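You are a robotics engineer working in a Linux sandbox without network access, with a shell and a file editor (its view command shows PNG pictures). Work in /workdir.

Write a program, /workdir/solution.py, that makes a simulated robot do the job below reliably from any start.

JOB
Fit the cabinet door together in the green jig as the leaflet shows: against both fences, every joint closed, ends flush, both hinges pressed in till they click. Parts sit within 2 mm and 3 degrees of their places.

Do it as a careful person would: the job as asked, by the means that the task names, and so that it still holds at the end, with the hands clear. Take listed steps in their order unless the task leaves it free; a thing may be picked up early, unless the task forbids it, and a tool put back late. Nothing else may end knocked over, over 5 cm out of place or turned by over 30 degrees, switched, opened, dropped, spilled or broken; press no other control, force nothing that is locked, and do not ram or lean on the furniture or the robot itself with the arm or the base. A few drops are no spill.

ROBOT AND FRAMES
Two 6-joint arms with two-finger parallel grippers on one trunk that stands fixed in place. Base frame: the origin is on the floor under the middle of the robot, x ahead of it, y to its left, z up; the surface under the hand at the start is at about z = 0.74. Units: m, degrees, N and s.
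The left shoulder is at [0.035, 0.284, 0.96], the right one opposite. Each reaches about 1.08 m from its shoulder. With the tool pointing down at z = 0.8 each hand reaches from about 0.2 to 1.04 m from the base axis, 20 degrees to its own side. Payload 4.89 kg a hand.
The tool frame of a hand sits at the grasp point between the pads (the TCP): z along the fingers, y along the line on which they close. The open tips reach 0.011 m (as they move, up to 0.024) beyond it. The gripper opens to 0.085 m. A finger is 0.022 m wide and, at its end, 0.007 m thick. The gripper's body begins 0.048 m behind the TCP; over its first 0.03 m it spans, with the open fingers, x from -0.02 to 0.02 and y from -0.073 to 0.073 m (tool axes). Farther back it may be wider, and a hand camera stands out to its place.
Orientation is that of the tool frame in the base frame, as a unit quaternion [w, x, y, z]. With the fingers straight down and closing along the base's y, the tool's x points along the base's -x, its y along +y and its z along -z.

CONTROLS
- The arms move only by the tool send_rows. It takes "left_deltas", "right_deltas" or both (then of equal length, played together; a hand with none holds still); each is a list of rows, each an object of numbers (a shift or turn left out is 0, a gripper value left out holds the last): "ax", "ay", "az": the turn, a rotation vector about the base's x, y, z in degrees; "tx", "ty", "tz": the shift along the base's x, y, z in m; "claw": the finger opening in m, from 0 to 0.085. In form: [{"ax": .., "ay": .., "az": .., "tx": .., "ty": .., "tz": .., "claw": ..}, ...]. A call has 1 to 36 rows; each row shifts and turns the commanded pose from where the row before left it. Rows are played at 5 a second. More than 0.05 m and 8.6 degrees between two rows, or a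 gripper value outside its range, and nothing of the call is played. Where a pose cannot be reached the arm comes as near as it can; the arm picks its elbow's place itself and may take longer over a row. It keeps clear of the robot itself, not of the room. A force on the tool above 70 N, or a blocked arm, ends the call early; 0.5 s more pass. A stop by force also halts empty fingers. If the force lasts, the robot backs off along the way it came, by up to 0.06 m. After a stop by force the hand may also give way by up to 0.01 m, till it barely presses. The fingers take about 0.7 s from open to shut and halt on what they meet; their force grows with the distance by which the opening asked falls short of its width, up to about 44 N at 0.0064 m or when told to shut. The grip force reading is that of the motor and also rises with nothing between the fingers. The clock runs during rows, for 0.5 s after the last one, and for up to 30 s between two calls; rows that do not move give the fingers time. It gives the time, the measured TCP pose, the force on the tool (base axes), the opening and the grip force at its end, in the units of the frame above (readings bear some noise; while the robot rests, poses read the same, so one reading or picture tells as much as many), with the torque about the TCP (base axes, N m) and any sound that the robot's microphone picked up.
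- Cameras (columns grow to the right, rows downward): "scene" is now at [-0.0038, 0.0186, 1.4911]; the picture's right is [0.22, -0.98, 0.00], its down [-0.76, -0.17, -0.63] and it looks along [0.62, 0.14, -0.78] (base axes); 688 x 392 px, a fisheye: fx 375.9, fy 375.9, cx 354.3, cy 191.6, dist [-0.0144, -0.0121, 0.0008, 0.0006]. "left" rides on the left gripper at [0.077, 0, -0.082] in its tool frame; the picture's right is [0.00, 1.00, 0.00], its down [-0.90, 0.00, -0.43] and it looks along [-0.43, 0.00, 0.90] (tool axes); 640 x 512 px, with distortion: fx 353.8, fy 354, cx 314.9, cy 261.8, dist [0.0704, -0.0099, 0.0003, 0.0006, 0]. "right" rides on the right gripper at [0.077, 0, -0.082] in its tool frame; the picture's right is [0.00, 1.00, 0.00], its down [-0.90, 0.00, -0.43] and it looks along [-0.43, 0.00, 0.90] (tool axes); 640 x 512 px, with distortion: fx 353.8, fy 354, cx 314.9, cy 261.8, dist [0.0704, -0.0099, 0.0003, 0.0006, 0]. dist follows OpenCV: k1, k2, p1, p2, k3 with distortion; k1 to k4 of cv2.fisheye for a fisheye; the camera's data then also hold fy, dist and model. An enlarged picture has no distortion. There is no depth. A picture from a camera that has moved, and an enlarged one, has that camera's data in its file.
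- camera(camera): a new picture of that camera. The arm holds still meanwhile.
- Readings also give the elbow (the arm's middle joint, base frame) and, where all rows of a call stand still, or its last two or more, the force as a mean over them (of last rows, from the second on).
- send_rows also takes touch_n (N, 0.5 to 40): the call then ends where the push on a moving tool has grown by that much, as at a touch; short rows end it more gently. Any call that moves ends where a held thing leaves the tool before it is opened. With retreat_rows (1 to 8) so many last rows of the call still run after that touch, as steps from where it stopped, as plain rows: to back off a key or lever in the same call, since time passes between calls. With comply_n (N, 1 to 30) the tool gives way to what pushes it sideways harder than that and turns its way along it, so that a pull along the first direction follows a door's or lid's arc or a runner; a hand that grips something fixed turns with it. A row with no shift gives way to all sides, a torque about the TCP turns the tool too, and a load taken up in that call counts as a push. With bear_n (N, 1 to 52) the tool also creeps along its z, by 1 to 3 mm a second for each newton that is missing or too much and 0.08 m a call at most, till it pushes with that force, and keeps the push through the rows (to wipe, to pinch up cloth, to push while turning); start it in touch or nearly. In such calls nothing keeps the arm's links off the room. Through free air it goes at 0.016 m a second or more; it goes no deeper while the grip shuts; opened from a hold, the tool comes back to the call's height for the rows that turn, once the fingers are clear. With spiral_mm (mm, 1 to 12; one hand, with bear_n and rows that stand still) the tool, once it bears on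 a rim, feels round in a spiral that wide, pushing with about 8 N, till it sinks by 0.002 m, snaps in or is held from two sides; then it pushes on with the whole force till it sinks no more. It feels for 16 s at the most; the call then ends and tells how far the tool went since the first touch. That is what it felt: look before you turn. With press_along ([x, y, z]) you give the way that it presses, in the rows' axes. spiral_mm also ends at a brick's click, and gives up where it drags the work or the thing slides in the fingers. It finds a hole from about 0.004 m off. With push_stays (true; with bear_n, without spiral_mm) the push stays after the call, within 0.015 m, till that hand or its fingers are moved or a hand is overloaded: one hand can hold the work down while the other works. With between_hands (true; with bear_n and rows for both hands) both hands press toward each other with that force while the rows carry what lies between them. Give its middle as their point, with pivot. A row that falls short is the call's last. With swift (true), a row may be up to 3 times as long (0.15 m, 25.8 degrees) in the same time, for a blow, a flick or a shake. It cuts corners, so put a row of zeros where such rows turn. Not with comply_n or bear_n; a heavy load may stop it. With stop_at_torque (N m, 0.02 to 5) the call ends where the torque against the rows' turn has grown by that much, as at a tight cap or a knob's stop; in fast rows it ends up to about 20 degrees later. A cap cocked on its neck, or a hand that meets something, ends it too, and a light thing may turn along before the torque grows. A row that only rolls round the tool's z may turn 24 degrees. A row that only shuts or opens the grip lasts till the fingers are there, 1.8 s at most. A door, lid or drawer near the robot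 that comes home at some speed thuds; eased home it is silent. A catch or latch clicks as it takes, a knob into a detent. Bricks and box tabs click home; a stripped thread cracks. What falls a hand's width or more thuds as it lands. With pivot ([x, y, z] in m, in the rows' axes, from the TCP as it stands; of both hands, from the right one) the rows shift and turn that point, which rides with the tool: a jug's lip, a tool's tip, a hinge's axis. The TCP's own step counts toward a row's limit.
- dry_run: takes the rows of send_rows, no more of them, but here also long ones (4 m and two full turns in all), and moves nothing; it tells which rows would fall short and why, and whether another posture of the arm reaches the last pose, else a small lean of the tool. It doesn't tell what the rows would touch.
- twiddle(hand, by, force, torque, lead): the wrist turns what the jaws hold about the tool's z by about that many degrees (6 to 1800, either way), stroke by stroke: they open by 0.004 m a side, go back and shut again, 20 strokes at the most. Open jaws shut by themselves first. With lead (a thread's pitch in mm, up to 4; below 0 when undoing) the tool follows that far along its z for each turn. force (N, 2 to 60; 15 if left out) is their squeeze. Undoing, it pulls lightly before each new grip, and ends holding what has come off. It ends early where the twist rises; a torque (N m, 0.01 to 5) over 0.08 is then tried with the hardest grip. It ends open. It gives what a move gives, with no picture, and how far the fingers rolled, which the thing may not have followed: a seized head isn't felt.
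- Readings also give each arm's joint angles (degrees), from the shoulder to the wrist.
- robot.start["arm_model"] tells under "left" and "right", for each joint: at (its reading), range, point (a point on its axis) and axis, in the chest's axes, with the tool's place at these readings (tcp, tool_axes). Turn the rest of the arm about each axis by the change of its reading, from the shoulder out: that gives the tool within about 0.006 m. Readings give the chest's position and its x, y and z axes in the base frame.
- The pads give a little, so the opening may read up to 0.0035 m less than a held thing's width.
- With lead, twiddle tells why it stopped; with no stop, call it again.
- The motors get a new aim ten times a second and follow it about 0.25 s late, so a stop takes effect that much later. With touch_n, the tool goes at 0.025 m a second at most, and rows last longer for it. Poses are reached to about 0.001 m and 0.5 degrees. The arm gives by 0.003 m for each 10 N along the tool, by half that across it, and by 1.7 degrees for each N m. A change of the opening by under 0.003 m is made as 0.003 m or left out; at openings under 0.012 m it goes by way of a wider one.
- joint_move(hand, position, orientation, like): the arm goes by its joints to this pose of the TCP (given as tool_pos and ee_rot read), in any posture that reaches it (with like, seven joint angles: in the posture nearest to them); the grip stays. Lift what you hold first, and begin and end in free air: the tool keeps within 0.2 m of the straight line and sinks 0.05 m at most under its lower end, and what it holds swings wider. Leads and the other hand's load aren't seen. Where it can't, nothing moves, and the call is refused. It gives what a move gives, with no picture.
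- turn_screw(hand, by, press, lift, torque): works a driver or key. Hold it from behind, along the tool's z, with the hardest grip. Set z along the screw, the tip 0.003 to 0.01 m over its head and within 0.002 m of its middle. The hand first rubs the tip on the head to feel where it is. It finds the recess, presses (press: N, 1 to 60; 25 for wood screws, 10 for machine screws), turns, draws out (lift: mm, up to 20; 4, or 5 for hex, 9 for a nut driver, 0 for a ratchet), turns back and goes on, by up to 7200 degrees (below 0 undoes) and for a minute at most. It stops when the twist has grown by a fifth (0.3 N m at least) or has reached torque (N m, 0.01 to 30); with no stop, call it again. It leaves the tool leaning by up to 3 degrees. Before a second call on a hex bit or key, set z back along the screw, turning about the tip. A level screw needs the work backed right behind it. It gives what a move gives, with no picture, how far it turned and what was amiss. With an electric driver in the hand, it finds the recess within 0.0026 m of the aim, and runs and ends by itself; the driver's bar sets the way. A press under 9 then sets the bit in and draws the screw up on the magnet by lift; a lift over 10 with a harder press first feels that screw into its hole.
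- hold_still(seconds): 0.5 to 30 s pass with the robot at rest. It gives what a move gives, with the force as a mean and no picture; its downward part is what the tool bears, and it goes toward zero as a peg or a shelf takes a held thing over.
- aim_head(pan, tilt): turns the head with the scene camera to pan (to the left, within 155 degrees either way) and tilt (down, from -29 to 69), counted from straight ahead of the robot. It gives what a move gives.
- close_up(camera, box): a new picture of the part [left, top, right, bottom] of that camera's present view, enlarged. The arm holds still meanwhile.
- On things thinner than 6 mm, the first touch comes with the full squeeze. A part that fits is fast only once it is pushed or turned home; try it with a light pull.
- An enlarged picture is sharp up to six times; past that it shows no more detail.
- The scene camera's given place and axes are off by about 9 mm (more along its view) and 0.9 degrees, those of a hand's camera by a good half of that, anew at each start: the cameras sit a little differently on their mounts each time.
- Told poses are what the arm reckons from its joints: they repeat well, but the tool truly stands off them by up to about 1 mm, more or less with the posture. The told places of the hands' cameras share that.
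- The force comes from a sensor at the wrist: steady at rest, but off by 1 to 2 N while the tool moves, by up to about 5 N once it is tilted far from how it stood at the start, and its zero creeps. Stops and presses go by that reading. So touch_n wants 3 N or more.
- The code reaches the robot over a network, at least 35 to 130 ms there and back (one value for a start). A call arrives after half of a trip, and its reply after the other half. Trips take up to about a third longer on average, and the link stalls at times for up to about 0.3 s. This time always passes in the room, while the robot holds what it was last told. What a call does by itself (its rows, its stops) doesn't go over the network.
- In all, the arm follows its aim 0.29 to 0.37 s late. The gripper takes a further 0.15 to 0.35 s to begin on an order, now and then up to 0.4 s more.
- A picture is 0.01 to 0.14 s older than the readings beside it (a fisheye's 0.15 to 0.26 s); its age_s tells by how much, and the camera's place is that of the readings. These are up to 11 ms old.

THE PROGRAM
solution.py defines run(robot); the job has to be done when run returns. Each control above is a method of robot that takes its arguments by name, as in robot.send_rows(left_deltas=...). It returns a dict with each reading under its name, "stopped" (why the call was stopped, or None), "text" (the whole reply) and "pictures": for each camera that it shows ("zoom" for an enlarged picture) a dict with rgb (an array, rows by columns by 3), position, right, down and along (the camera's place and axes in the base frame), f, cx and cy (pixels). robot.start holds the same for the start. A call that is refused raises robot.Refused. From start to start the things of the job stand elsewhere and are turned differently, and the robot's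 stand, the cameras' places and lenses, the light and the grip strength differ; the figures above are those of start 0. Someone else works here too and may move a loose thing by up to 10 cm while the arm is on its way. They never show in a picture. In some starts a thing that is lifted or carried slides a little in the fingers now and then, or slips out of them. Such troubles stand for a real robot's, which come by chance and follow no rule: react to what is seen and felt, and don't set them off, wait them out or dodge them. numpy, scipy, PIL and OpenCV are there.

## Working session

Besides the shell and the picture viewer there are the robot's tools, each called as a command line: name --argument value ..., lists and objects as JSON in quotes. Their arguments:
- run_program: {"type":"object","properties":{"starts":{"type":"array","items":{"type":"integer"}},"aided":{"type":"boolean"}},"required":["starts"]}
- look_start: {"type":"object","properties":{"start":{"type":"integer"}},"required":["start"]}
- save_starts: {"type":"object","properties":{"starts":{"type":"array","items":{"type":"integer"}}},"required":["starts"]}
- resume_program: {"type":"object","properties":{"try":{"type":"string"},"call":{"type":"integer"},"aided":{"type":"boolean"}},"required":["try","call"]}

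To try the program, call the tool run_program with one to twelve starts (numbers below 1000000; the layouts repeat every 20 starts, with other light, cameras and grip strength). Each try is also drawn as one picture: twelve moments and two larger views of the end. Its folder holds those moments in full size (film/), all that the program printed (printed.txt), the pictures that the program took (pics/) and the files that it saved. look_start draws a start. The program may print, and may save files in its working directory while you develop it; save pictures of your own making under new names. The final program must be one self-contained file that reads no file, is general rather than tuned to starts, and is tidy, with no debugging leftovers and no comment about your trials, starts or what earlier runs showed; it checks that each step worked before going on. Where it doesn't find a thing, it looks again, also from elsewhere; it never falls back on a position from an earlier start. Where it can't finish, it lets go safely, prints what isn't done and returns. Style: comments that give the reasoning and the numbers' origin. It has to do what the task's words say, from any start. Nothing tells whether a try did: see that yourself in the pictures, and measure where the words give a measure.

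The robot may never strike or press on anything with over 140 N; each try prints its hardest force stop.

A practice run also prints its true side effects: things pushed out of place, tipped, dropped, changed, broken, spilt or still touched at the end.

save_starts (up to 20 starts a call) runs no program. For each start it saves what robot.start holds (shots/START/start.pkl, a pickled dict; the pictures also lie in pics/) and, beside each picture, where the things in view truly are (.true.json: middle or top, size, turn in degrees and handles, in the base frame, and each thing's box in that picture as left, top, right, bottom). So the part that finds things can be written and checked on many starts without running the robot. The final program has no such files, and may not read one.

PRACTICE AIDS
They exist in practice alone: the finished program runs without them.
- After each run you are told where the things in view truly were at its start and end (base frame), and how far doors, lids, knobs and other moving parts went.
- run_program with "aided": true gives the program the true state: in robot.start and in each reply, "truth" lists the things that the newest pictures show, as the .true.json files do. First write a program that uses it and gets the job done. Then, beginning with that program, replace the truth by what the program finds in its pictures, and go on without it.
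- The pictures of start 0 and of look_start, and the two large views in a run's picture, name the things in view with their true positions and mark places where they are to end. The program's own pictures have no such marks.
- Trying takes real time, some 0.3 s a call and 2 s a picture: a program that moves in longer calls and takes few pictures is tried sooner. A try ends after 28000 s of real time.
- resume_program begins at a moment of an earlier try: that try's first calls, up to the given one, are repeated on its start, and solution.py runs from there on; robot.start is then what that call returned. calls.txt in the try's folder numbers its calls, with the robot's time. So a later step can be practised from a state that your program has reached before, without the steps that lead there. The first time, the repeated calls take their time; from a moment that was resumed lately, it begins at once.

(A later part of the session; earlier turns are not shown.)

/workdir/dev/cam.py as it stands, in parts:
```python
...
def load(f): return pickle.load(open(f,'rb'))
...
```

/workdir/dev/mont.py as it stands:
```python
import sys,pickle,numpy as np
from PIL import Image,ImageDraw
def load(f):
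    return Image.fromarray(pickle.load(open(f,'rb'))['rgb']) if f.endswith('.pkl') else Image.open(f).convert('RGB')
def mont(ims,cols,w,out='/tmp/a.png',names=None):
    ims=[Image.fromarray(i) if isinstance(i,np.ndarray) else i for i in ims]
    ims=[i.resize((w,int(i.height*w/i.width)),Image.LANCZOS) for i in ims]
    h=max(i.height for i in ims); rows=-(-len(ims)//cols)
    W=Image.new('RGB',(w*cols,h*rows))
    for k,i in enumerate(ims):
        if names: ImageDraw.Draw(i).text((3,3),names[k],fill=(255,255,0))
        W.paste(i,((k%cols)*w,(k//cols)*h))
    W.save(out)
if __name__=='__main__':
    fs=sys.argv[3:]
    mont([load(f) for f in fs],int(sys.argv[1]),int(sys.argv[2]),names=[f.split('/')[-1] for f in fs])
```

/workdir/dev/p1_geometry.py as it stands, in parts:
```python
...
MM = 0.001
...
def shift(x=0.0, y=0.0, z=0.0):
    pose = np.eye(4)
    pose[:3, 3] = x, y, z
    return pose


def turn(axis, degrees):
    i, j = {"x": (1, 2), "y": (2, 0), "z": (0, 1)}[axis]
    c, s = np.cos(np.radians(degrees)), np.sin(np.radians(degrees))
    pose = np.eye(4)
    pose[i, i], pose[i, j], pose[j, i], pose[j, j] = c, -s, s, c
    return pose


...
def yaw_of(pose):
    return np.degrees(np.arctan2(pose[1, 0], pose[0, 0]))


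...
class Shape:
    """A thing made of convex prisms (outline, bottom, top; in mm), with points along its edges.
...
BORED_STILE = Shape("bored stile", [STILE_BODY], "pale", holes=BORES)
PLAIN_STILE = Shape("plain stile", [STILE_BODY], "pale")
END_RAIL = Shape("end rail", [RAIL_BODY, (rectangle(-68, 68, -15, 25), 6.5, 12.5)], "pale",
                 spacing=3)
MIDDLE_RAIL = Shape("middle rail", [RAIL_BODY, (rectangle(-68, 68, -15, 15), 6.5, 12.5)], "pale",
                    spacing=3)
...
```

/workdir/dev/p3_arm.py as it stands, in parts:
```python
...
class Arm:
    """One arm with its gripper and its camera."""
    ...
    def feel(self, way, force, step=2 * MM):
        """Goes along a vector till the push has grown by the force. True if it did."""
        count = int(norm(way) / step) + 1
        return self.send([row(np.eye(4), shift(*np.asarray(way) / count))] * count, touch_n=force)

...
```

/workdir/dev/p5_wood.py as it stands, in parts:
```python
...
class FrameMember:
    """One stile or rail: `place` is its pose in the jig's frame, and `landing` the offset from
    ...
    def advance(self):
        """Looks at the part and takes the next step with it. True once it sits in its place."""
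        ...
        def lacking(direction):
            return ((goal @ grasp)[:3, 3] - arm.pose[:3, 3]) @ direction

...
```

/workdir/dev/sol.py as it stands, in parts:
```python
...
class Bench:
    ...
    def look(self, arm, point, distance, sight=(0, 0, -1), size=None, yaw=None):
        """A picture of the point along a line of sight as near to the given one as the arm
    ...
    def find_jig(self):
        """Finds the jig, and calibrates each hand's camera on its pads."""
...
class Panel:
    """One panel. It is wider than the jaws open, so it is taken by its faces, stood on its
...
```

```bash
cd /workdir/dev; cat p5_wood.py p6_panel.py d_run.py build.sh
```

```text
# ---------------------------------------------------------------------------------------------
# Stiles and rails
# ---------------------------------------------------------------------------------------------

class FrameMember:
    """One stile or rail: `place` is its pose in the jig's frame, and `landing` the offset from
    there at which it can be lowered with the fingers clear of fences, pads and tongues."""

    # Fingertip heights over the part's underside. Carrying, only the thin tips reach below a
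    # fence's top (12 mm); sliding, they pass over fences and panels (12.4 mm).
    CARRY_TIPS, SLIDE_TIPS = 6.5 * MM, 14.5 * MM

    def __init__(self, bench, name, shape, place, landing, to_fence):
        self.bench, self.name, self.shape, self.place, self.to_fence = bench, name, shape, place, to_fence
        self.landing = shift(*np.array(landing) * MM) @ place
        self.is_stile = shape in (BORED_STILE, PLAIN_STILE)
        self.family = PLAIN_STILE if self.is_stile else MIDDLE_RAIL
        self.width = shape.size[1]
        self.expected = None  # where it was last put, groove side and all

    def advance(self):
        """Looks at the part and takes the next step with it. True once it sits in its place."""
        arm, pose = self.locate()
        miss = (inv(arm.jig) @ pose - self.place)[:3, 3]
        askew = norm(turn_between(arm.jig @ self.place, pose))
        LOG(self.name, arm.name, 'miss', miss * 1e3, round(askew, 2))
        if np.abs(miss[:2]).max() < 1.0 * MM and askew < 1.0:
            self.bench.fitted.append((self.shape, self.place))
            return True
        slack = (self.landing - self.place)[:2, 3] - 12 * MM
        if (miss[:2] > slack).all() and (miss[:2] < 5 * MM).all() and abs(miss[2]) < 3 * MM and askew < 8:
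            self.slide_home(arm, pose)
        else:
            self.carry(arm, pose)
        return False

    # Finding it

    def locate(self):
        bench = self.bench
        if self.expected is not None:
            arm = bench.nearest_arm(self.expected[:3, 3])
            pose = self.confirm(arm, self.close_look(arm, self.expected), self.expected)
            if pose is not None:
                return arm, pose
        spots = [(0.02, 0.3)] if self.is_stile else [(-0.07, -0.36), (0.13, -0.33)]
        if self.expected is not None:
            spots.insert(0, (inv(bench.left.jig) @ self.expected)[:2, 3])
        self.expected = None
        for arm, point, view in bench.overviews(spots, 0.42):
            yaws = range(0, 180, 2 if self.is_stile else 5)
            found = [pose for mark, pose in detect([view], self.family, self.rests(arm), point, 0.22, yaws,
                                                   bench.built(arm), count=14) if mark > 0.5]
            bench.loose[self.family] = [(self.family, pose) for pose in found]
            for rough in sorted(found, key=lambda pose: self.identify(view, pose) is None):
                pose = self.inspect(arm, rough)
                if pose is not None:
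                    return arm, pose
        raise Trouble(f"the {self.name} is nowhere to be seen")

    def rests(self, arm):
        return [shift(z=self.bench.table(arm)), shift(z=arm.jig[2, 3])]

    def close_look(self, arm, pose):
        top = apply(pose, [0, 0, THICKNESS])
        if self.is_stile:
            # Seen from this high, both ends show past the fingers however the hand is turned.
            return self.bench.look(arm, top, 0.34)
        return self.bench.look(arm, top, 0.26, size=0.2)

    def confirm(self, arm, view, pose):
        """The part's exact pose if it still lies about there, else None."""
        built = self.bench.built(arm)
        guesses = [pose] + search([view], self.shape, [shift(*-pose[:2, 3]) @ pose], pose[:3, 3], 0.02,
                                  np.arange(-6, 7, 2), 2 * MM, 1)
        poses = [fit([view], self.shape, guess, others=built) for guess in guesses]
        marks = [belief([view], self.shape, fitted, built) for fitted in poses]
        LOG('  confirm', np.array(marks))
        return poses[int(np.argmax(marks))] if max(marks) > 0.6 else None

    def identify(self, view, pose):
        """The pose with the groove on its -y side if this is the kind of part wanted, else None."""
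        poses = [pose, pose @ turn("z", 180)]
        if self.is_stile:
            marks = []
            for option in poses:
                places, strengths = support([view], BORED_STILE, option)
                rims = strengths[(np.abs(places[:, :2]) < [0.15, 0.026]).all(1)]
                marks.append(rims.mean() if len(rims) else 0.0)
            LOG('  bores', np.array(marks))
            return poses[int(np.argmax(marks))] if (max(marks) > 0.5) == (self.shape is BORED_STILE) else None
        grooved = rail_grooves(view, pose)
        LOG('  grooves', grooved)
        if grooved is None or sum(grooved) != (2 if self.shape is MIDDLE_RAIL else 1):
            return None
        return poses[0] if grooved[0] else poses[1]

    def inspect(self, arm, rough):
        view = self.close_look(arm, rough)
        built = self.bench.built(arm)
        mark, pose = detect([view], self.family, self.rests(arm), rough[:3, 3], 0.025,
                            yaw_of(rough) + np.arange(-6, 7, 2), built, count=2)[0]
        LOG('  inspect', pose[:3, 3] * 1e3, round(yaw_of(pose), 1), round(mark, 2))
        pose = self.identify(view, pose) if mark > 0.6 else None
        if pose is not None and self.shape is PLAIN_STILE:
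            # From above both edges of this stile look alike, so each is looked at from its side.
            bands = [banding(self.bench.look(arm, apply(pose, [0, side * 0.028, 0.01]), 0.29,
                                             -side * 0.8 * pose[:3, 1] - [0, 0, 1], size=0.14), pose, side)
                     for side in (-1, 1)]
            LOG('  bands', np.array(bands))
            if max(bands) < 1.8 * min(bands):
                return None
            pose = pose if bands[0] > bands[1] else pose @ turn("z", 180)
        return pose

    # Moving it

    def grasps(self, tips):
        """Grasps across the part in its own frame, the most upright and central ones first."""
        alongs = (0, -0.02, 0.02, -0.04, 0.04) if self.is_stile else (0, -0.015, 0.015, -0.03, 0.03)
        options = itertools.product(alongs, (0, 180), range(-40, 41, 10), (0, -6, 6, -12, 12))
        for along, yaw, lean, roll in sorted(options, key=lambda o: 700 * abs(o[0]) + abs(o[2]) + 5 * abs(o[3])):
            cost = 700 * abs(along) + abs(lean) + 5 * abs(roll)
            yield cost, at_tips([along, 0, tips], self.width - 2 * MM, yaw, lean, roll)

    def workable(self, arm, tool, opening, obstacles, margin):
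        return (arm.reaches(tool) and arm.reaches(shift(z=0.035) @ tool)
                and clearance(tool, opening, obstacles) > margin)

    def plan_carry(self, arm, pose):
        """A grasp and a destination for it: the landing spot, or, where this arm cannot get the
        part there, the free strip along the jig's front, which both arms reach."""
        bench = self.bench
        around, at_jig = bench.obstacles(arm, pose), [(FENCES, arm.jig)] + bench.built(arm)
        landings = [self.landing] + [self.landing @ turn("z", 180)] * (self.shape is MIDDLE_RAIL)
        relays = [shift(-0.112, -0.012) @ turn("z", yaw) for yaw in (yaw_of(self.place) if self.is_stile else 90,
                                                                    -90, 90)]
        for margin, limit, goals in ((2 * MM, 30, landings), (2 * MM, 30, relays), (2 * MM, 200, landings),
                                     (2 * MM, 200, relays), (-1.0, 200, landings + relays)):
            if goals is relays and apart(arm.jig @ relays[0], pose) < 0.02:
                continue
            for cost, grasp in self.grasps(self.CARRY_TIPS):
                if cost <= limit and self.workable(arm, pose @ grasp, self.width + 10 * MM, around, margin):
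                    for goal in goals:
                        if self.workable(arm, arm.jig @ goal @ grasp, self.width + 4 * MM, at_jig, 0.0):
                            LOG('  plan', cost, margin, goals is relays)
                            return grasp, arm.jig @ goal
        raise Trouble(f"the {self.name} lies out of reach")

    def carry(self, arm, pose):
        bench = self.bench
        grasp, goal = self.plan_carry(arm, pose)
        self.expected = pose
        arm.travel(shift(z=0.035) @ pose @ grasp, bench.safe_height(arm), claw=self.width + 10 * MM)
        # A last look from between the fingers: someone may have moved it meanwhile.
        view = arm.view()
        seen = fit([view], self.shape, pose, others=bench.built(arm))
        LOG('  last look', (seen - pose)[:3, 3] * 1e3, round(belief([view], self.shape, seen, bench.built(arm)), 2))
        if belief([view], self.shape, seen, bench.built(arm)) < 0.6:
            raise Trouble(f"the {self.name} is no longer where it was")
        self.take(arm, seen @ grasp, squeeze=8 * MM)
        grasp = inv(seen) @ arm.pose
        height = bench.safe_height(arm) + (-0.02 if self.is_stile else 0.01)
        arm.travel(shift(z=0.025) @ goal @ grasp, height, pace=STEADY)
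        view = arm.view()
        held = fit([view], self.shape, arm.pose @ inv(grasp), ANY_WAY * 0.5)
        LOG('  in hand', (inv(arm.pose @ inv(grasp)) @ held)[:3, 3] * 1e3, turn_between(arm.pose @ inv(grasp), held), round(belief([view], self.shape, held), 2), arm.opening)
        arm.settle(shift(z=0.025) @ goal @ grasp)
        arm.feel([0, 0, -0.031], 4, step=3 * MM)
        LOG('  down', (arm.pose - goal @ grasp)[:3, 3] * 1e3)
        self.expected = goal
        bench.let_go(arm, self.width + 4 * MM)

    def take(self, arm, tool, squeeze):
        if arm.move(tool, pace=GENTLE, touch_n=6):
            raise Trouble(f"something is in the way of the fingers at the {self.name}")
        arm.settle(tool)
        arm.grip(self.width - squeeze)
        LOG('  took', arm.opening, arm.force, (arm.pose - tool)[:3, 3] * 1e3)
        # The pads give by less than half of the squeeze; empty fingers go all the way.
        if not -0.6 * squeeze < arm.opening - self.width < 3 * MM:
            raise Trouble(f"the fingers missed the {self.name}")

    def slide_home(self, arm, pose):
        """Holds the part by its top lip and slides it sideways, then towards the long fence."""
        bench = self.bench
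        goal = arm.jig @ self.place
        at_jig = [(FENCES, arm.jig)] + [thing for thing in bench.built(arm) if thing[0] is not PANEL]
        alongs = (0.07, -0.07) if self.shape is PLAIN_STILE else (0, 0.03, -0.03, 0.07, -0.07)[:5 if self.is_stile else 3]
        grasps = [at_tips([along, 0, self.SLIDE_TIPS], self.width - MM, yaw, lean)
                  for lean in (0, 10, -10, 20, -20) for along in alongs for yaw in (0, 180)]
        grasp = next((grasp for grasp in grasps if arm.reaches(pose @ grasp)
                      and self.workable(arm, goal @ grasp, self.width + 8 * MM, at_jig, 0.0)), None)
        if grasp is None:
            raise Trouble(f"the {self.name}'s place is out of reach")
        self.expected = pose
        arm.travel(shift(z=0.012) @ pose @ grasp, bench.safe_height(arm), claw=self.width + 8 * MM)
        self.take(arm, pose @ grasp, squeeze=4 * MM)
        # Aiming a millimetre too low presses the part flat on the board with some 2 N.
        arm.send([{"tz": -1.2 * MM}])
        ahead, left = arm.jig[:3, 0], arm.jig[:3, 1]

        def lacking(direction):
            return ((goal @ grasp)[:3, 3] - arm.pose[:3, 3]) @ direction

        arm.send([{"az": float(turn_between(arm.pose, goal @ grasp)[2])}])
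        arm.feel(left * (lacking(left) + 4 * MM * self.to_fence), 5)
        LOG('  sideways', round(lacking(left) * 1e3, 1), arm.force)
        if lacking(left) > 2 * MM:
            self.expected = shift(*-left * lacking(left) - ahead * lacking(ahead)) @ goal
            raise Trouble(f"the {self.name} caught on its way sideways")
        arm.feel(ahead * (lacking(ahead) + 5 * MM), 12, step=4 * MM)
        LOG('  ahead', round(lacking(ahead) * 1e3, 1), round(lacking(left) * 1e3, 1), arm.force, arm.readings['text'].count('sound'))
        self.expected = shift(*-left * lacking(left) - ahead * lacking(ahead)) @ goal
        bench.let_go(arm, self.width + 8 * MM)


# ---------------------------------------------------------------------------------------------
# Panels
# ---------------------------------------------------------------------------------------------

class Panel:
    """One panel. It is wider than the jaws open, so it is taken by its faces, stood on its
    lower edge beside its pad, let down on one finger, and then slid under the fingertips."""

    # Its edges go 8 and 9 mm into the grooves; lying 14 mm short, it is clear of them and its
    # middle is still well over the pad.
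    LANDING = shift(-14 * MM, -14 * MM)
    BITE = 22 * MM  # how far the fingers reach over the top edge
    SLANT = 35  # the hand's lean from upright: steep enough for the edge to slide down the pad

    def __init__(self, bench, name, y):
        self.bench, self.name = bench, name
        self.place = shift(0, y, PAD_HEIGHT)
        self.expected = None

    def advance(self):
        bench = self.bench
        if self.expected is None:
            self.fetch(*self.find_in_rack())
            return False
        arm = bench.nearest_arm(self.expected[:3, 3])
        view = bench.look(arm, self.expected[:3, 3], 0.26, size=0.22)
        built = bench.built(arm)
        mark, pose = detect([view], PANEL, [shift(z=arm.jig[2, 3] + PAD_HEIGHT)], self.expected[:3, 3], 0.03,
                            yaw_of(arm.jig) + np.arange(-15, 16, 3), built, count=3)[0]
        second = fit([view], PANEL, self.expected, others=built)
        if belief([view], PANEL, second, built) > mark:
            mark, pose = belief([view], PANEL, second, built), second
        miss = (inv(arm.jig) @ pose - self.place)[:3, 3]
        askew = turn_between(arm.jig @ self.place, pose)[2]
        LOG(self.name, arm.name, 'miss', miss * 1e3, round(askew, 2), round(mark, 2))
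        if np.abs(miss[:2]).max() < 0.8 * MM and abs(askew) < 0.6:
            bench.fitted.append((PANEL, self.place))
            return True
        self.slide_home(arm, pose)
        return False

    def find_in_rack(self):
        """The nearer of the panels that stand in the rack."""
        bench = self.bench
        for arm, point, view in bench.overviews([(0.12, -0.32)], 0.42):
            rest = [shift(z=bench.table(arm)) @ IN_RACK]
            mark, rough = detect([view], PANEL, rest, point, 0.18, range(0, 180, 4))[0]
            LOG('  rack rough', round(mark, 2))
            if mark < 0.35:
                continue
            views = [view, bench.look(arm, rough[:3, 3], 0.3, (0.5, 0, -1), size=0.3)]
            found = detect(views, PANEL, rest, rough[:3, 3], 0.09, yaw_of(rough) + np.arange(-8, 9, 2), count=10)
            LOG('  rack', [(round(m, 2), apply(p, [0, 0, .003]) * 1e3) for m, p in found])
            poses = [pose for mark, pose in found if mark > 0.42][:2]
            if poses:
                poses.sort(key=lambda pose: norm(pose[:3, 3] - arm.base))
                bench.loose[PANEL] = [(PANEL, pose) for pose in poses[1:]]
                if len(poses) == 2:
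                    middle = (poses[0] + poses[1])[:2, 3] / 2
                    bench.loose[RACK] = [(RACK, shift(*middle, bench.table(arm)) @ turn("z", yaw_of(poses[0])))]
                return arm, poses[0]
        raise Trouble("no panel is to be seen in the rack")

    def fetch(self, arm, pose):
        bench = self.bench
        landing = arm.jig @ self.LANDING @ self.place
        # The frame in which it is let down: the origin is where its lower edge meets the board.
        foot = landing @ shift(0, 52 * MM, -PAD_HEIGHT)
        length = 106 * MM - self.BITE
        leaning = foot @ pointing_down(0, 0, self.SLANT) @ shift(0, 3 * MM, -length - tip_reach(6 * MM))
        bite = apply(pose, [0, 53 * MM - self.BITE, 3 * MM])
        tools = [at_tips(bite, 6 * MM, yaw_of(pose) + flip) for flip in (0, 180)]
        tools = [tool for tool in tools if arm.reaches(shift(z=0.03) @ tool)]
        if not tools:
            raise Trouble("the panel stands out of reach")
        tool = min(tools, key=lambda tool: norm(turn_between(tool, leaning)))
        arm.travel(shift(z=0.035) @ tool, bench.safe_height(arm), claw=0.03)
        if arm.move(tool, pace=GENTLE, touch_n=5):
            raise Trouble("something is in the way of the fingers at the panel")
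        arm.settle(tool)
        arm.grip(0.0)
        LOG('  took', arm.opening, arm.force)
        if arm.opening < 1.5 * MM:
            raise Trouble("the fingers missed the panel")
        arm.move(shift(z=0.032) @ arm.pose, pace=GENTLE)
        arm.travel(shift(z=0.03) @ leaning, bench.safe_height(arm) + 0.08, pace=STEADY)
        arm.view()
        arm.feel([0, 0, -0.04], 3, step=3 * MM)
        LOG('  down', (arm.pose - leaning)[:3, 3] * 1e3, arm.opening, arm.force)
        self.expected = landing
        self.let_down(arm, foot)

    def let_down(self, arm, foot):
        """Opens, and lowers the finger under the panel along the arc of the panel's top edge,
        drawing it out so that the edge leaves the fingertip just as the panel lies flat."""
        opening, slant = 0.04, np.radians(self.SLANT)
        along_finger = np.array([0, np.sin(slant), -np.cos(slant)])
        arm.grip(0.02)
        stops = []
        for angle, overlap in ((44, 16), (35, 15), (26, 13), (18, 11), (11, 8), (7, 5), (3.6, 0)):
            edge = 106 * MM * np.array([0, -np.cos(np.radians(angle)), np.sin(np.radians(angle))])
            stops.append(foot @ shift(*edge + overlap * MM * along_finger) @ pointing_down(0, 0, self.SLANT)
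                         @ shift(0, opening / 2, -tip_reach(opening)))
        stops.append(shift(*foot[:3, 1] * -0.01) @ stops[-1])
        arm.move(*stops, pace=GENTLE, claw=opening)
        arm.move(shift(z=0.04) @ stops[-1], pace=STEADY)

    def slide_home(self, arm, pose):
        """Presses on the panel with both fingertips, which grip it better than its pad does,
        and takes it to its place: it has 2 mm of play each way, so no stop marks that."""
        opening = 0.05
        goal = arm.jig @ self.place
        grasps = [at_tips([0, 0, 6 * MM], opening, yaw) for yaw in (-90 * arm.side, 90 * arm.side)]
        grasp = next((grasp for grasp in grasps if arm.reaches(pose @ grasp) and arm.reaches(goal @ grasp)), None)
        if grasp is None:
            raise Trouble(f"the {self.name}'s place is out of reach")
        above = shift(z=6 * MM) @ pose @ grasp
        arm.travel(above, self.bench.safe_height(arm), claw=opening)
        arm.settle(above)
        arm.feel([0, 0, -12 * MM], 3)
        LOG('  touch', (arm.pose - pose @ grasp)[:3, 3] * 1e3)
        arm.send([{"tz": -2 * MM}])
        grasp = inv(pose) @ arm.pose
        squared = nudged(pose, np.r_[0, 0, 0, turn_between(pose, goal)])
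        arm.move(squared @ grasp, goal @ grasp, pace=(3 * MM, 1.5))
        LOG('  dragged', (arm.pose - goal @ grasp)[:3, 3] * 1e3, arm.force)
        self.expected = goal
        arm.move(shift(z=0.03) @ arm.pose, pace=STEADY)


import pickle,time
np.set_printoptions(precision=2,suppress=True,linewidth=170)
STATE={}
def LOG(*a):
    with open('log.txt','a') as f: print(f"[{STATE['r'].n} {STATE['r'].clock:.0f}s]",*a,file=f)
class Spy:
    def __init__(s,r): s.r=r; s.n=0; s.clock=0; s.start=r.start; s.Refused=r.Refused; s.truth=None
    def __getattr__(s,k):
        f=getattr(s.r,k)
        def g(**kw):
            o=f(**kw); s.n+=1; s.clock=o.get('clock',s.clock)
            if o.get('stopped') and 'as was asked' not in o['stopped']: LOG('STOPPED',o['stopped'])
            for key in o:
                if key not in s.start and 'mean force' not in key and 'joints allow' not in key: LOG('KEY',key,o[key])
            if o.get('truth') and o.get('pictures'): s.truth=o['truth']
            return o
        return g
_view=Arm.view
def view(self,*a,**k):
    v=_view(self,*a,**k); r=STATE['r']
    STATE.setdefault('views',[]).append(dict(n=r.n,hand=self.name,mount=self.mount,tool=self.pose,opening=self.opening,jig=self.jig,truth=r.truth))
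    pickle.dump(STATE['views'],open('views.pkl','wb'))
    return v
Arm.view=view
def run(robot):
    robot=STATE['r']=Spy(robot); t0=time.time()
    bench=Bench(robot); bench.find_jig()
    for a in (bench.left,bench.right): LOG(a.name,a.jig[:3,3]*1e3,round(yaw_of(a.jig),2),a.mount[:3,3]*1e3)
    steps=[FrameMember(bench,'bored stile',BORED_STILE,shift(.087)@turn('z',-90),(-12.5,-12),True),
      FrameMember(bench,'first end rail',END_RAIL,shift(0,.14),(-30,-12.5),True),
      Panel(bench,'first panel',.07),
      FrameMember(bench,'middle rail',MIDDLE_RAIL,shift(),(-86,-12.5),False),
      Panel(bench,'second panel',-.07),
      FrameMember(bench,'second end rail',END_RAIL,shift(0,-.14)@turn('z',180),(-86,-13),False),
      FrameMember(bench,'plain stile',PLAIN_STILE,shift(-.087)@turn('z',90),(-24,-12),True)]
    try:
      for st in steps:
        for k in range(6):
            if st.advance(): break
        else: print('gave up',st.name); break
    except Trouble as e: LOG('TROUBLE',e); print(e)
    else: bench.look(bench.left,bench.left.jig[:3,3],.34,yaw=0)
    print(time.time()-t0)
#!/bin/bash
cd /workdir/dev; cat p[0-9]_*.py "$@" > ../solution.py; python3 -c "import ast;ast.parse(open('../solution.py').read())"; cat p[0-9]_*.py > sol.py
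```

```bash
cd /workdir/runs/009_start1; ls . film pics; tail -12 calls.txt | cut -c1-900
```

```text
.:
calls.txt
film
film.png
log.txt
pics
printed.txt
solution.py
views.pkl

film:
00_0s.png
01_7s.png
02_13s.png
03_28s.png
04_34s.png
05_47s.png
06_54s.png
07_65s.png
08_73s.png
09_85s.png
10_91s.png
11_99s.png

pics:
000_left.json
000_left.png
000_right.json
000_right.png
000_scene.json
000_scene.png
002_scene.json
002_scene.png
006_right.json
006_right.png
008_right.json
008_right.png
011_right.json
011_right.png
013_right.json
013_right.png
021_left.json
021_left.png
024_left.json
024_left.png
026_left.json
026_left.png
029_left.json
029_left.png
037_left.json
037_left.png
039_left.json
039_left.png
042_left.json
042_left.png
050_left.json
050_left.png
060_left.json
060_left.png
44 82.0 s send_rows
45 84.5 s send_rows
46 86.1 s send_rows
47 86.2 s camera
48 89.0 s send_rows
49 90.6 s send_rows
50 92.0 s send_rows
51 93.3 s send_rows
52 95.0 s send_rows
53 96.0 s send_rows
54 96.9 s send_rows
55 98.5 s send_rows
```

```bash
cd /workdir/runs/009_start1; python3 ../../dev/mont.py 2 640 film/10_91s.png film/11_99s.png pics/060_left.png pics/050_left.png
```

```text
(no output)
```

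View /tmp/a.png

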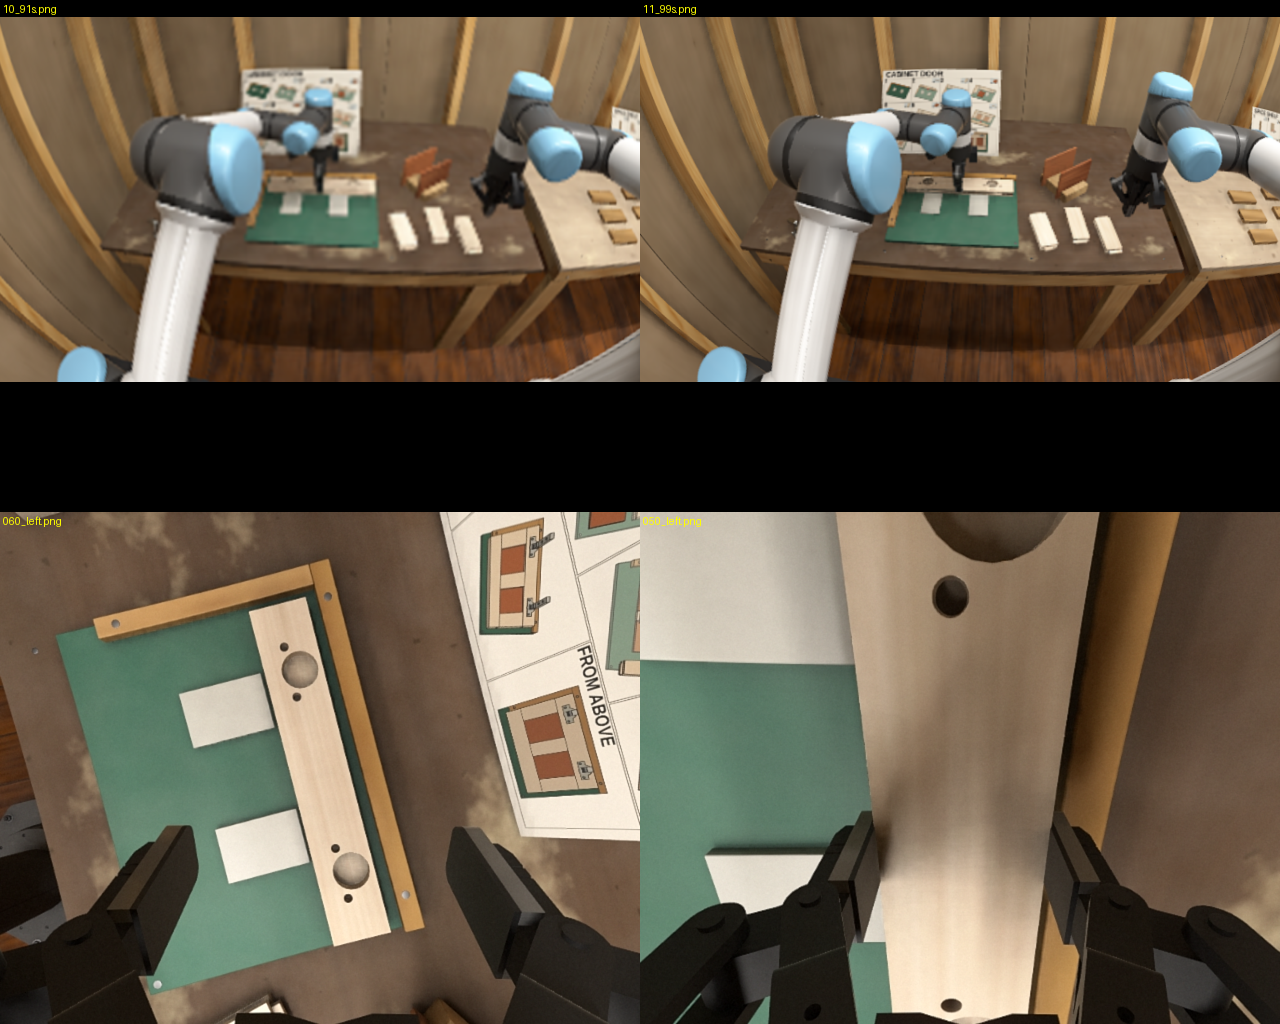

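```bash
cd /workdir; cat > solution.py <<'EOF'
import numpy as np
np.set_printoptions(precision=1,suppress=True,linewidth=170)
def run(robot):
    print(list(robot.start.keys()))
    p0=np.array(robot.start['left_tool_pos'])
    def go(rows,**k):
        r=robot.send_rows(left_deltas=rows,**k)
        print(rows[0],len(rows),(np.array(r['left_tool_pos'])-p0)*1e3,np.array(r['left_contact_force']),np.array(r['left_ft_torque'])*100,r['left_grip_width'],(r['stopped'] or '')[:12])
        return r
    go([{},{}])
    go([{'tz':-.0012},{},{}])
    for i in range(4): go([{'ty':.002}])
    go([{},{}])
    go([{'tz':.0012},{},{}])
    for i in range(4): go([{'ty':.002}])
    for i in range(9): go([{'tx':.002}])
    r=go([{},{}])
    print(r['text'])
EOF
```

```text
(no output)
```

resume_program --try "009_start1" --call 52

```text
start 1: the program ran to its end; ended at 117 s after 22 calls; force stops 0; side effects: door stile hinged is still touched; picture: runs/010_start1/film.png
truly, at the start (base frame, m): bored stile middle [0.723, 0.341, 0.749], turned 0.0 degrees; plain stile middle [0.742, 0.44, 0.749], turned 3.0 degrees; end rail middle [0.667, -0.258, 0.749], turned -85.0 degrees; middle rail middle [0.639, -0.156, 0.749], turned -77.0 degrees; end rail middle [0.63, -0.348, 0.749], turned 98.0 degrees; door panel middle [0.809, -0.261, 0.801], turned 0.0 degrees; door panel middle [0.866, -0.221, 0.801], turned 0.0 degrees; press-in hinge middle [0.609, 0.588, 0.749], turned 150.0 degrees; press-in hinge middle [0.786, 0.638, 0.749], turned 143.0 degrees; hinge holder middle [0.725, 0.526, 0.751], turned 2.0 degrees; panel holder middle [0.837, -0.241, 0.757], turned -55.0 degrees
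truly, at the end (base frame, m): bored stile middle [0.812, 0.1, 0.762], turned -90.0 degrees; plain stile middle [0.742, 0.44, 0.749], turned 3.0 degrees; end rail middle [0.667, -0.258, 0.749], turned -85.0 degrees; middle rail middle [0.639, -0.156, 0.749], turned -77.0 degrees; end rail middle [0.63, -0.348, 0.749], turned 98.0 degrees; door panel middle [0.809, -0.261, 0.801], turned 0.0 degrees; door panel middle [0.866, -0.221, 0.801], turned 0.0 degrees; press-in hinge middle [0.609, 0.588, 0.749], turned 150.0 degrees; press-in hinge middle [0.786, 0.638, 0.749], turned 143.0 degrees; leaflet middle [1.077, 0.182, 0.873], turned -90.0 degrees; panel holder middle [0.837, -0.241, 0.757], turned -55.0 degrees; hinge holder middle [0.725, 0.526, 0.751], turned 2.0 degrees
ctures', 'arm_model']
{} 2 [0.1 0.  0. ] [-1.6  0.   0.3] [  0. -13.  -1.] 0.056 
{'tz': -0.0012} 3 [ 0.1  0.  -0.1] [0.7 0.  0.9] [ 3. -2.  2.] 0.056 
{'ty': 0.002} 1 [0.1 1.7 0. ] [-1.1 -1.1  1.8] [ -2. -12.  -2.] 0.056 
{'ty': 0.002} 1 [ 0.4  4.  -0.3] [ 0.1 -1.5  1.2] [  5. -12.  -5.] 0.056 
{'ty': 0.002} 1 [-0.3  6.1 -0.1] [-0.2 -1.9  2.9] [-10.  11.  -2.] 0.056 
{'ty': 0.002} 1 [ 0.4  8.1 -0.3] [-0.4 -1.4  2. ] [-10. -11.  -9.] 0.056 
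{} 2 [ 0.5  8.2 -0.3] [ 0.6 -0.8  1.5] [4. 3. 3.] 0.056 
{'tz': 0.0012} 3 [ 0.5  8.3 -0.4] [-0.1 -0.4 -0.2] [5. 1. 3.] 0.056 
{'ty': 0.002} 1 [ 0.3 10.  -0.4] [-0.3 -1.   0.9] [ 7. 11.  3.] 0.056 
{'ty': 0.002} 1 [ 0.4 12.2 -0.5] [-0.3 -0.7 -0.3] [-1. -7.  0.] 0.056 
{'ty': 0.002} 1 [ 0.1 13.1 -0.4] [ 0.1 -3.7 -0.2] [ 0. -7.  2.] 0.056 
{'ty': 0.002} 1 [-0.1 13.1 -0.3] [ 0.7 -8.3 -0.3] [ 4. -8.  1.] 0.056 
{'tx': 0.002} 1 [ 1.  13.2 -0.3] [-3.2 -8.1 -0.2] [-1. -2. 18.] 0.056 
{'tx': 0.002} 1 [ 2.1 12.8 -0.2] [-4.6 -8.2 -0.2] [-12.  -3.  32.] 0.056 
{'tx': 0.002} 1 [ 4.2 13.2 -0.3] [-3.7 -7.7 -0.2] [-13.  -4.  24.] 0.056 
{'tx': 0.002} 1 [ 6.5 13.2 -0.5] [-3.5 -7.7 -0.4] [-14.  -3.  22.] 0.056 
{'tx': 0.002} 1 [ 8.9 13.2 -0.4] [-4.1 -7.8 -0.4] [-15. -11.  21.] 0.056 
{'tx': 0.002} 1 [11.  13.4 -0.5] [-3.9 -7.3 -0.1] [-16.  -7.  19.] 0.056 
{'tx': 0.002} 1 [12.4 13.5 -0.6] [-2.6 -7.2 -0.3] [-23.  -4.  17.] 0.056 
{'tx': 0.002} 1 [13.6 13.7 -0.7] [-8.5 -5.8  1.1] [-14.  -1.   4.] 0.056 
{'tx': 0.002} 1 [13.7 13.7 -0.6] [-13.6  -3.5   2.5] [-16.  11.   6.] 0.056 
{} 2 [13.8 13.7 -0.6] [-13.4  -3.6   2.5] [-15.  13.   6.] 0.056 
clock: 117.2
left_tool_pos: [0.8126, 0.1019, 0.7851]
left_ee_rot: [0.001, 0.708, 0.706, -0.005]
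left_contact_force: [-13.4, -3.6, 2.5]
left_mean force: [-13.79, -3.44, 2.58]
left_ft_torque: [-0.15, 0.13, 0.06]
left_grip_width: 0.056
left_gripper_force: 16.9
left_joint angles: [13.3, 56.2, 0.0, 59.4, 115.4, 89.5, -76.8]
left_elbow: [0.4019, 0.332, 1.1971]
right_tool_pos: [0.5, -0.299, 1.0002]
right_ee_rot: [0.002, -0.002, 1.0, -0.002]
right_contact_force: [-1.0, -0.2, 1.4]
right_mean force: [-1.28, -0.13, 1.24]
right_ft_torque: [0.04, -0.13, -0.01]
right_grip_width: 0.0
right_gripper_force: 33.4
right_joint angles: [-1.5, -3.9, 0.0, 115.2, 111.5, 90.2, -1.7]
right_elbow: [0.0311, -0.4121, 1.384]
left joints allow a turn about the tool's z of: [90.0, -250.0]
chest position: [-0.0004, -0.0, 0.9599]
chest axes: [[1.0, 0.0, 0.0004], [0.0, 1.0, 0.0001], [-0.0004, -0.0001, 1.0]]
head pan, tilt: [4.1, 45.0]
```

```bash
cd /workdir; head -3 runs/010_start1/calls.txt; tail -3 runs/010_start1/calls.txt; head -c 1200 runs/010_start1/printed.txt
```

```text
1 1.1 s aim_head
2 1.2 s camera
3 3.6 s send_rows
72 115.2 s send_rows
73 116.1 s send_rows
74 117.2 s send_rows
['stopped', 'text', 'clock', 'left_tool_pos', 'left_ee_rot', 'left_contact_force', 'left_mean force', 'left_ft_torque', 'left_grip_width', 'left_gripper_force', 'left_joint angles', 'left_elbow', 'right_tool_pos', 'right_ee_rot', 'right_contact_force', 'right_mean force', 'right_ft_torque', 'right_grip_width', 'right_gripper_force', 'right_joint angles', 'right_elbow', "left joints allow a turn about the tool's z of", 'chest position', 'chest axes', 'head pan, tilt', 'pictures', 'arm_model']
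{} 2 [0.1 0.  0. ] [-1.6  0.   0.3] [  0. -13.  -1.] 0.056 
{'tz': -0.0012} 3 [ 0.1  0.  -0.1] [0.7 0.  0.9] [ 3. -2.  2.] 0.056 
{'ty': 0.002} 1 [0.1 1.7 0. ] [-1.1 -1.1  1.8] [ -2. -12.  -2.] 0.056 
{'ty': 0.002} 1 [ 0.4  4.  -0.3] [ 0.1 -1.5  1.2] [  5. -12.  -5.] 0.056 
{'ty': 0.002} 1 [-0.3  6.1 -0.1] [-0.2 -1.9  2.9] [-10.  11.  -2.] 0.056 
{'ty': 0.002} 1 [ 0.4  8.1 -0.3] [-0.4 -1.4  2. ] [-10. -11.  -9.] 0.056 
{} 2 [ 0.5  8.2 -0.3] [ 0.6 -0.8  1.5] [4. 3. 3.] 0.056 
{'tz': 0.0012} 3 [ 0.5  8.3 -0.4] [-0.1 -0.4 -0.2] [5. 1. 3.] 0.056 
{'ty': 0.002} 1 [ 0.3 10.  -0.4] [-0.3 -1.   0.9] [ 7. 11.  3.] 0.056 
{'ty': 0.002} 1 [ 0.4 12.2 -0.5] [-0.3 -0.7 -0.3] [-1. -7.  0.] 0.056 
{'ty': 0.002
```

```bash
cd /workdir/dev; python3 - <<'EOF'
import re
s=open('p5_wood.py').read()
s=s.replace("arm.feel(left * (lacking(left) + 4 * MM * self.to_fence), 5)","arm.feel(left * (lacking(left) + 2.5 * MM * self.to_fence), 12, step=4 * MM)")
s=s.replace("arm.feel(ahead * (lacking(ahead) + 5 * MM), 12, step=4 * MM)","arm.feel(ahead * (lacking(ahead) + 6 * MM), 18, step=4 * MM)")
open('p5_wood.py','w').write(s)
EOF
cat > d_run.py <<'EOF'
import pickle,time,os
np.set_printoptions(precision=2,suppress=True,linewidth=170)
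STATE={}
def LOG(*a):
    with open('log.txt','a') as f: print(f"[{STATE['r'].n} {STATE['r'].clock:.0f}s]",*a,file=f)
class Spy:
    def __init__(s,r): s.r=r; s.n=0; s.clock=r.start['clock']; s.start=r.start; s.Refused=r.Refused; s.truth=None
    def __getattr__(s,k):
        f=getattr(s.r,k)
        def g(**kw):
            o=f(**kw); s.n+=1; s.clock=o.get('clock',s.clock)
            if o.get('stopped') and 'as was asked' not in o['stopped']: LOG('STOPPED',o['stopped'])
            for key in o:
                if key not in s.start and 'mean force' not in key and 'joints allow' not in key and key not in('taken','truth') and not key.startswith('stopped in'): LOG('KEY',key,o[key])
            if o.get('truth') and o.get('pictures'): s.truth=o['truth']
            return o
        return g
_view=Arm.view
def view(self,*a,**k):
    v=_view(self,*a,**k); r=STATE['r']
    cv2.imwrite(f'v{r.n:03d}.png',v.rgb[...,::-1])
    d={k:x for k,x in v.__dict__.items() if k not in('rgb','slopes','clear')}
    STATE.setdefault('views',{})[r.n]=dict(view=d,hand=self.name,opening=self.opening,jig=self.jig,truth=r.truth)
    pickle.dump(STATE['views'],open('views.pkl','wb'))
    return v
Arm.view=view
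class Pk(pickle.Pickler):
    def persistent_id(s,o):
        if isinstance(o,Spy): return 'robot'
        if isinstance(o,Shape): return [k for k,v in globals().items() if v is o][0]
        if isinstance(o,type) and globals().get(o.__name__) is o and o.__module__==Shape.__module__: return o.__name__
class Up(pickle.Unpickler):
    def persistent_load(s,p): return STATE['r'] if p=='robot' else globals()[p]
def SAVE(*things):
    r=STATE['r']
    if not os.path.exists('start.pkl'): pickle.dump(r.start,open('start.pkl','wb'))
    with open(f'state_{r.n}.pkl','wb') as f: Pk(f).dump(things)
def LOAD():
    t,n=open('/workdir/dev/resume.txt').read().split(); r=STATE['r']; r.n=int(n)
    r.start=pickle.load(open(f'/workdir/runs/{t}/start.pkl','rb'))
    return Up(open(f'/workdir/runs/{t}/state_{n}.pkl','rb')).load()
def run(robot):
    robot=STATE['r']=Spy(robot); t0=time.time()
    if robot.clock>0: bench,steps=LOAD()
    else:
      bench=Bench(robot); bench.find_jig()
      for a in (bench.left,bench.right): LOG(a.name,a.jig[:3,3]*1e3,round(yaw_of(a.jig),2),a.mount[:3,3]*1e3)
      steps=[FrameMember(bench,'bored stile',BORED_STILE,shift(.087)@turn('z',-90),(-12.5,-12),True),
      FrameMember(bench,'first end rail',END_RAIL,shift(0,.14),(-30,-12.5),True),
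      Panel(bench,'first panel',.07),
      FrameMember(bench,'middle rail',MIDDLE_RAIL,shift(),(-86,-12.5),False),
      Panel(bench,'second panel',-.07),
      FrameMember(bench,'second end rail',END_RAIL,shift(0,-.14)@turn('z',180),(-86,-13),False),
      FrameMember(bench,'plain stile',PLAIN_STILE,shift(-.087)@turn('z',90),(-24,-12),True)]
    try:
      while steps:
        for k in range(6):
            SAVE(bench,steps); LOG('--',steps[0].name)
            if steps[0].advance(): steps.pop(0); break
        else: print('gave up',steps[0].name); break
    except Trouble as e: LOG('TROUBLE',e); print(e)
    else: bench.look(bench.left,bench.left.jig[:3,3],.34,yaw=0); SAVE(bench,steps)
    print(time.time()-t0)
EOF
./build.sh d_run.py
```

```text
(no output)
```

run_program --starts '[1]' --aided true

```text
start 1: the program ran to its end; ended at 276 s after 149 calls; force stops 0; side effects: none; picture: runs/011_start1/film.png
truly, at the start (base frame, m): bored stile middle [0.723, 0.341, 0.749], turned 0.0 degrees; plain stile middle [0.742, 0.44, 0.749], turned 3.0 degrees; end rail middle [0.667, -0.258, 0.749], turned -85.0 degrees; middle rail middle [0.639, -0.156, 0.749], turned -77.0 degrees; end rail middle [0.63, -0.348, 0.749], turned 98.0 degrees; door panel middle [0.809, -0.261, 0.801], turned 0.0 degrees; door panel middle [0.866, -0.221, 0.801], turned 0.0 degrees; press-in hinge middle [0.609, 0.588, 0.749], turned 150.0 degrees; press-in hinge middle [0.786, 0.638, 0.749], turned 143.0 degrees; hinge holder middle [0.725, 0.526, 0.751], turned 2.0 degrees; panel holder middle [0.837, -0.241, 0.757], turned -55.0 degrees
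truly, at the end (base frame, m): 
stopped in row 6 (right hand): the held thing left the tool; the commanded pose is now the measured one
256.15317821502686
```

```bash
cd /workdir; cat $(ls -d runs/*|tail -1)/log.txt | tail -n +12
```

```text
[39 73s]   in hand [0.16 1.01 0.64] [ 0.02  0.03 -0.12] 0.87 0.056
[42 79s]   down [-0.53  0.16 -0.1 ]
[44 82s] -- bored stile
[47 86s]   confirm [0.96 0.96]
[47 86s] bored stile left miss [-12.51 -11.63   0.  ] 0.07
[52 95s]   took 0.056 [-0.7  0.3  0.7] [-0.3  -0.21 -0.26]
[55 99s]   sideways -0.8 [ 1.7 -5.9  0.8]
[56 100s]   ahead -0.9 -2.1 [-13.5  -1.3   3.4] 0
[58 104s] -- bored stile
[61 108s]   confirm [0.95 0.95]
[61 108s] bored stile left miss [-0.09  0.69  0.  ] 0.03
[61 108s] -- first end rail
[65 116s]   grooves [np.True_, np.True_]
[65 116s]   grooves [np.False_, np.True_]
[65 116s]   grooves [np.False_, np.True_]
[67 119s] KEY 1.93 times; it has an f, cx and cy of its own 
[67 119s]   inspect [ 666.33 -257.09  740.37] -174.5 0.82
[67 119s]   grooves [np.False_, np.True_]
[67 119s] first end rail right miss [ -58.46 -497.57  -12.  ] 5.49
[67 119s]   plan 0 0.002 False
[69 122s]   last look [ 0.69 -0.1  -0.  ] 0.88
[73 129s]   took 0.0501 [-1.  -0.2  0.5] [-0.02 -0.41  0.41]
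[75 136s]   in hand [-0.15 -0.16 -1.07] [-0.63  0.34  0.08] 0.59 0.0501
[78 142s]   down [ 0.35 -0.    0.3 ]
[80 145s] -- first end rail
[83 152s] KEY 1.93 times; it has an f, cx and cy of its own 
[83 152s]   confirm [0.87 0.87]
[83 152s] first end rail left miss [-30.6  -12.09   0.6 ] 0.11
[86 158s]   took 0.0501 [ 0.   0.4 -0.2] [-0.06 -0.24 -0.01]
[89 162s]   sideways -0.1 [ 0.9 -5.2  1.7]
[90 165s]   ahead -1.5 -0.1 [-15.4  -5.2   3.7] 0
[92 168s] -- first end rail
[95 172s] KEY 1.93 times; it has an f, cx and cy of its own 
[95 172s]   confirm [0.89 0.89]
[95 172s] first end rail left miss [ 0.33  0.4  -0.  ] 0.05
[95 172s] -- first panel
[99 180s]   rack rough 0.62
[101 182s] KEY 1.50 times; it has an f, cx and cy of its own 
[101 182s]   rack [(np.float64(0.62), array([ 807.99, -259.91,  801.37])), (np.float64(0.58), array([ 865.45, -219.67,  801.37])), (np.float64(0.13), array([ 766.55, -200.77,  801.37]))]
[106 192s]   took 0.006 [-0.1  0.2  0. ]
[110 204s]   down [-1.09  0.93 -0.71] 0.006 [ 0.8 -0.2  0.6]
[113 213s] -- first panel
[116 220s] KEY 1.76 times; it has an f, cx and cy of its own 
[116 220s] first panel left miss [-13.98  -7.66   0.  ] -0.09 0.98
[120 229s]   touch [ 0.55 -0.19  0.36]
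[122 233s]   dragged [-0.57 -0.97  0.1 ] [-1.4 -1.8  4.4]
[123 234s] -- first panel
[126 238s] KEY 1.76 times; it has an f, cx and cy of its own 
[126 238s] first panel left miss [-0.85 -0.88  0.  ] -0.09 0.98
[130 246s]   touch [0.23 0.02 0.26]
[132 248s]   dragged [-0.35 -0.48  0.  ] [-2.  -1.2  4.4]
[133 249s] -- first panel
[136 254s] KEY 1.76 times; it has an f, cx and cy of its own 
[136 254s] first panel left miss [-0.1 -0.4  0. ] -0.07 0.98
[136 254s] -- middle rail
[140 262s]   grooves [np.True_, np.True_]
[140 262s]   grooves [np.False_, np.True_]
[142 264s] KEY 1.93 times; it has an f, cx and cy of its own 
[142 264s]   inspect [ 639.08 -155.02  740.37] 13.1 0.91
[142 264s]   grooves [np.True_, np.True_]
[142 264s] middle rail right miss [ -85.61 -255.48  -12.  ] 13.02
[142 264s]   plan 0 0.002 False
[144 267s]   last look [ 0.29  0.16 -0.  ] 0.89
[148 274s]   took 0.0501 [-2.  -0.5  3. ] [-0.68 -0.15  0.31]
[149 276s] STOPPED stopped in row 6 (right hand): the held thing left the tool; the commanded pose is now the measured one
[149 276s] TROUBLE stopped in row 6 (right hand): the held thing left the tool; the commanded pose is now the measured one
```

```bash
cd /workdir/runs/011_start1; ls film; ls v*.png; python3 ../../dev/mont.py 3 520 v075.png v095.png v109.png v116.png v136.png film/11*.png
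```

```text
00_0s.png
01_13s.png
02_35s.png
03_59s.png
04_79s.png
05_96s.png
06_114s.png
07_136s.png
08_162s.png
09_201s.png
10_236s.png
11_276s.png
v005.png
v007.png
v009.png
v011.png
v017.png
v019.png
v021.png
v023.png
v029.png
v031.png
v033.png
v039.png
v047.png
v061.png
v065.png
v067.png
v069.png
v075.png
v083.png
v095.png
v099.png
v101.png
v109.png
v116.png
v126.png
v136.png
v140.png
v142.png
v144.png
```

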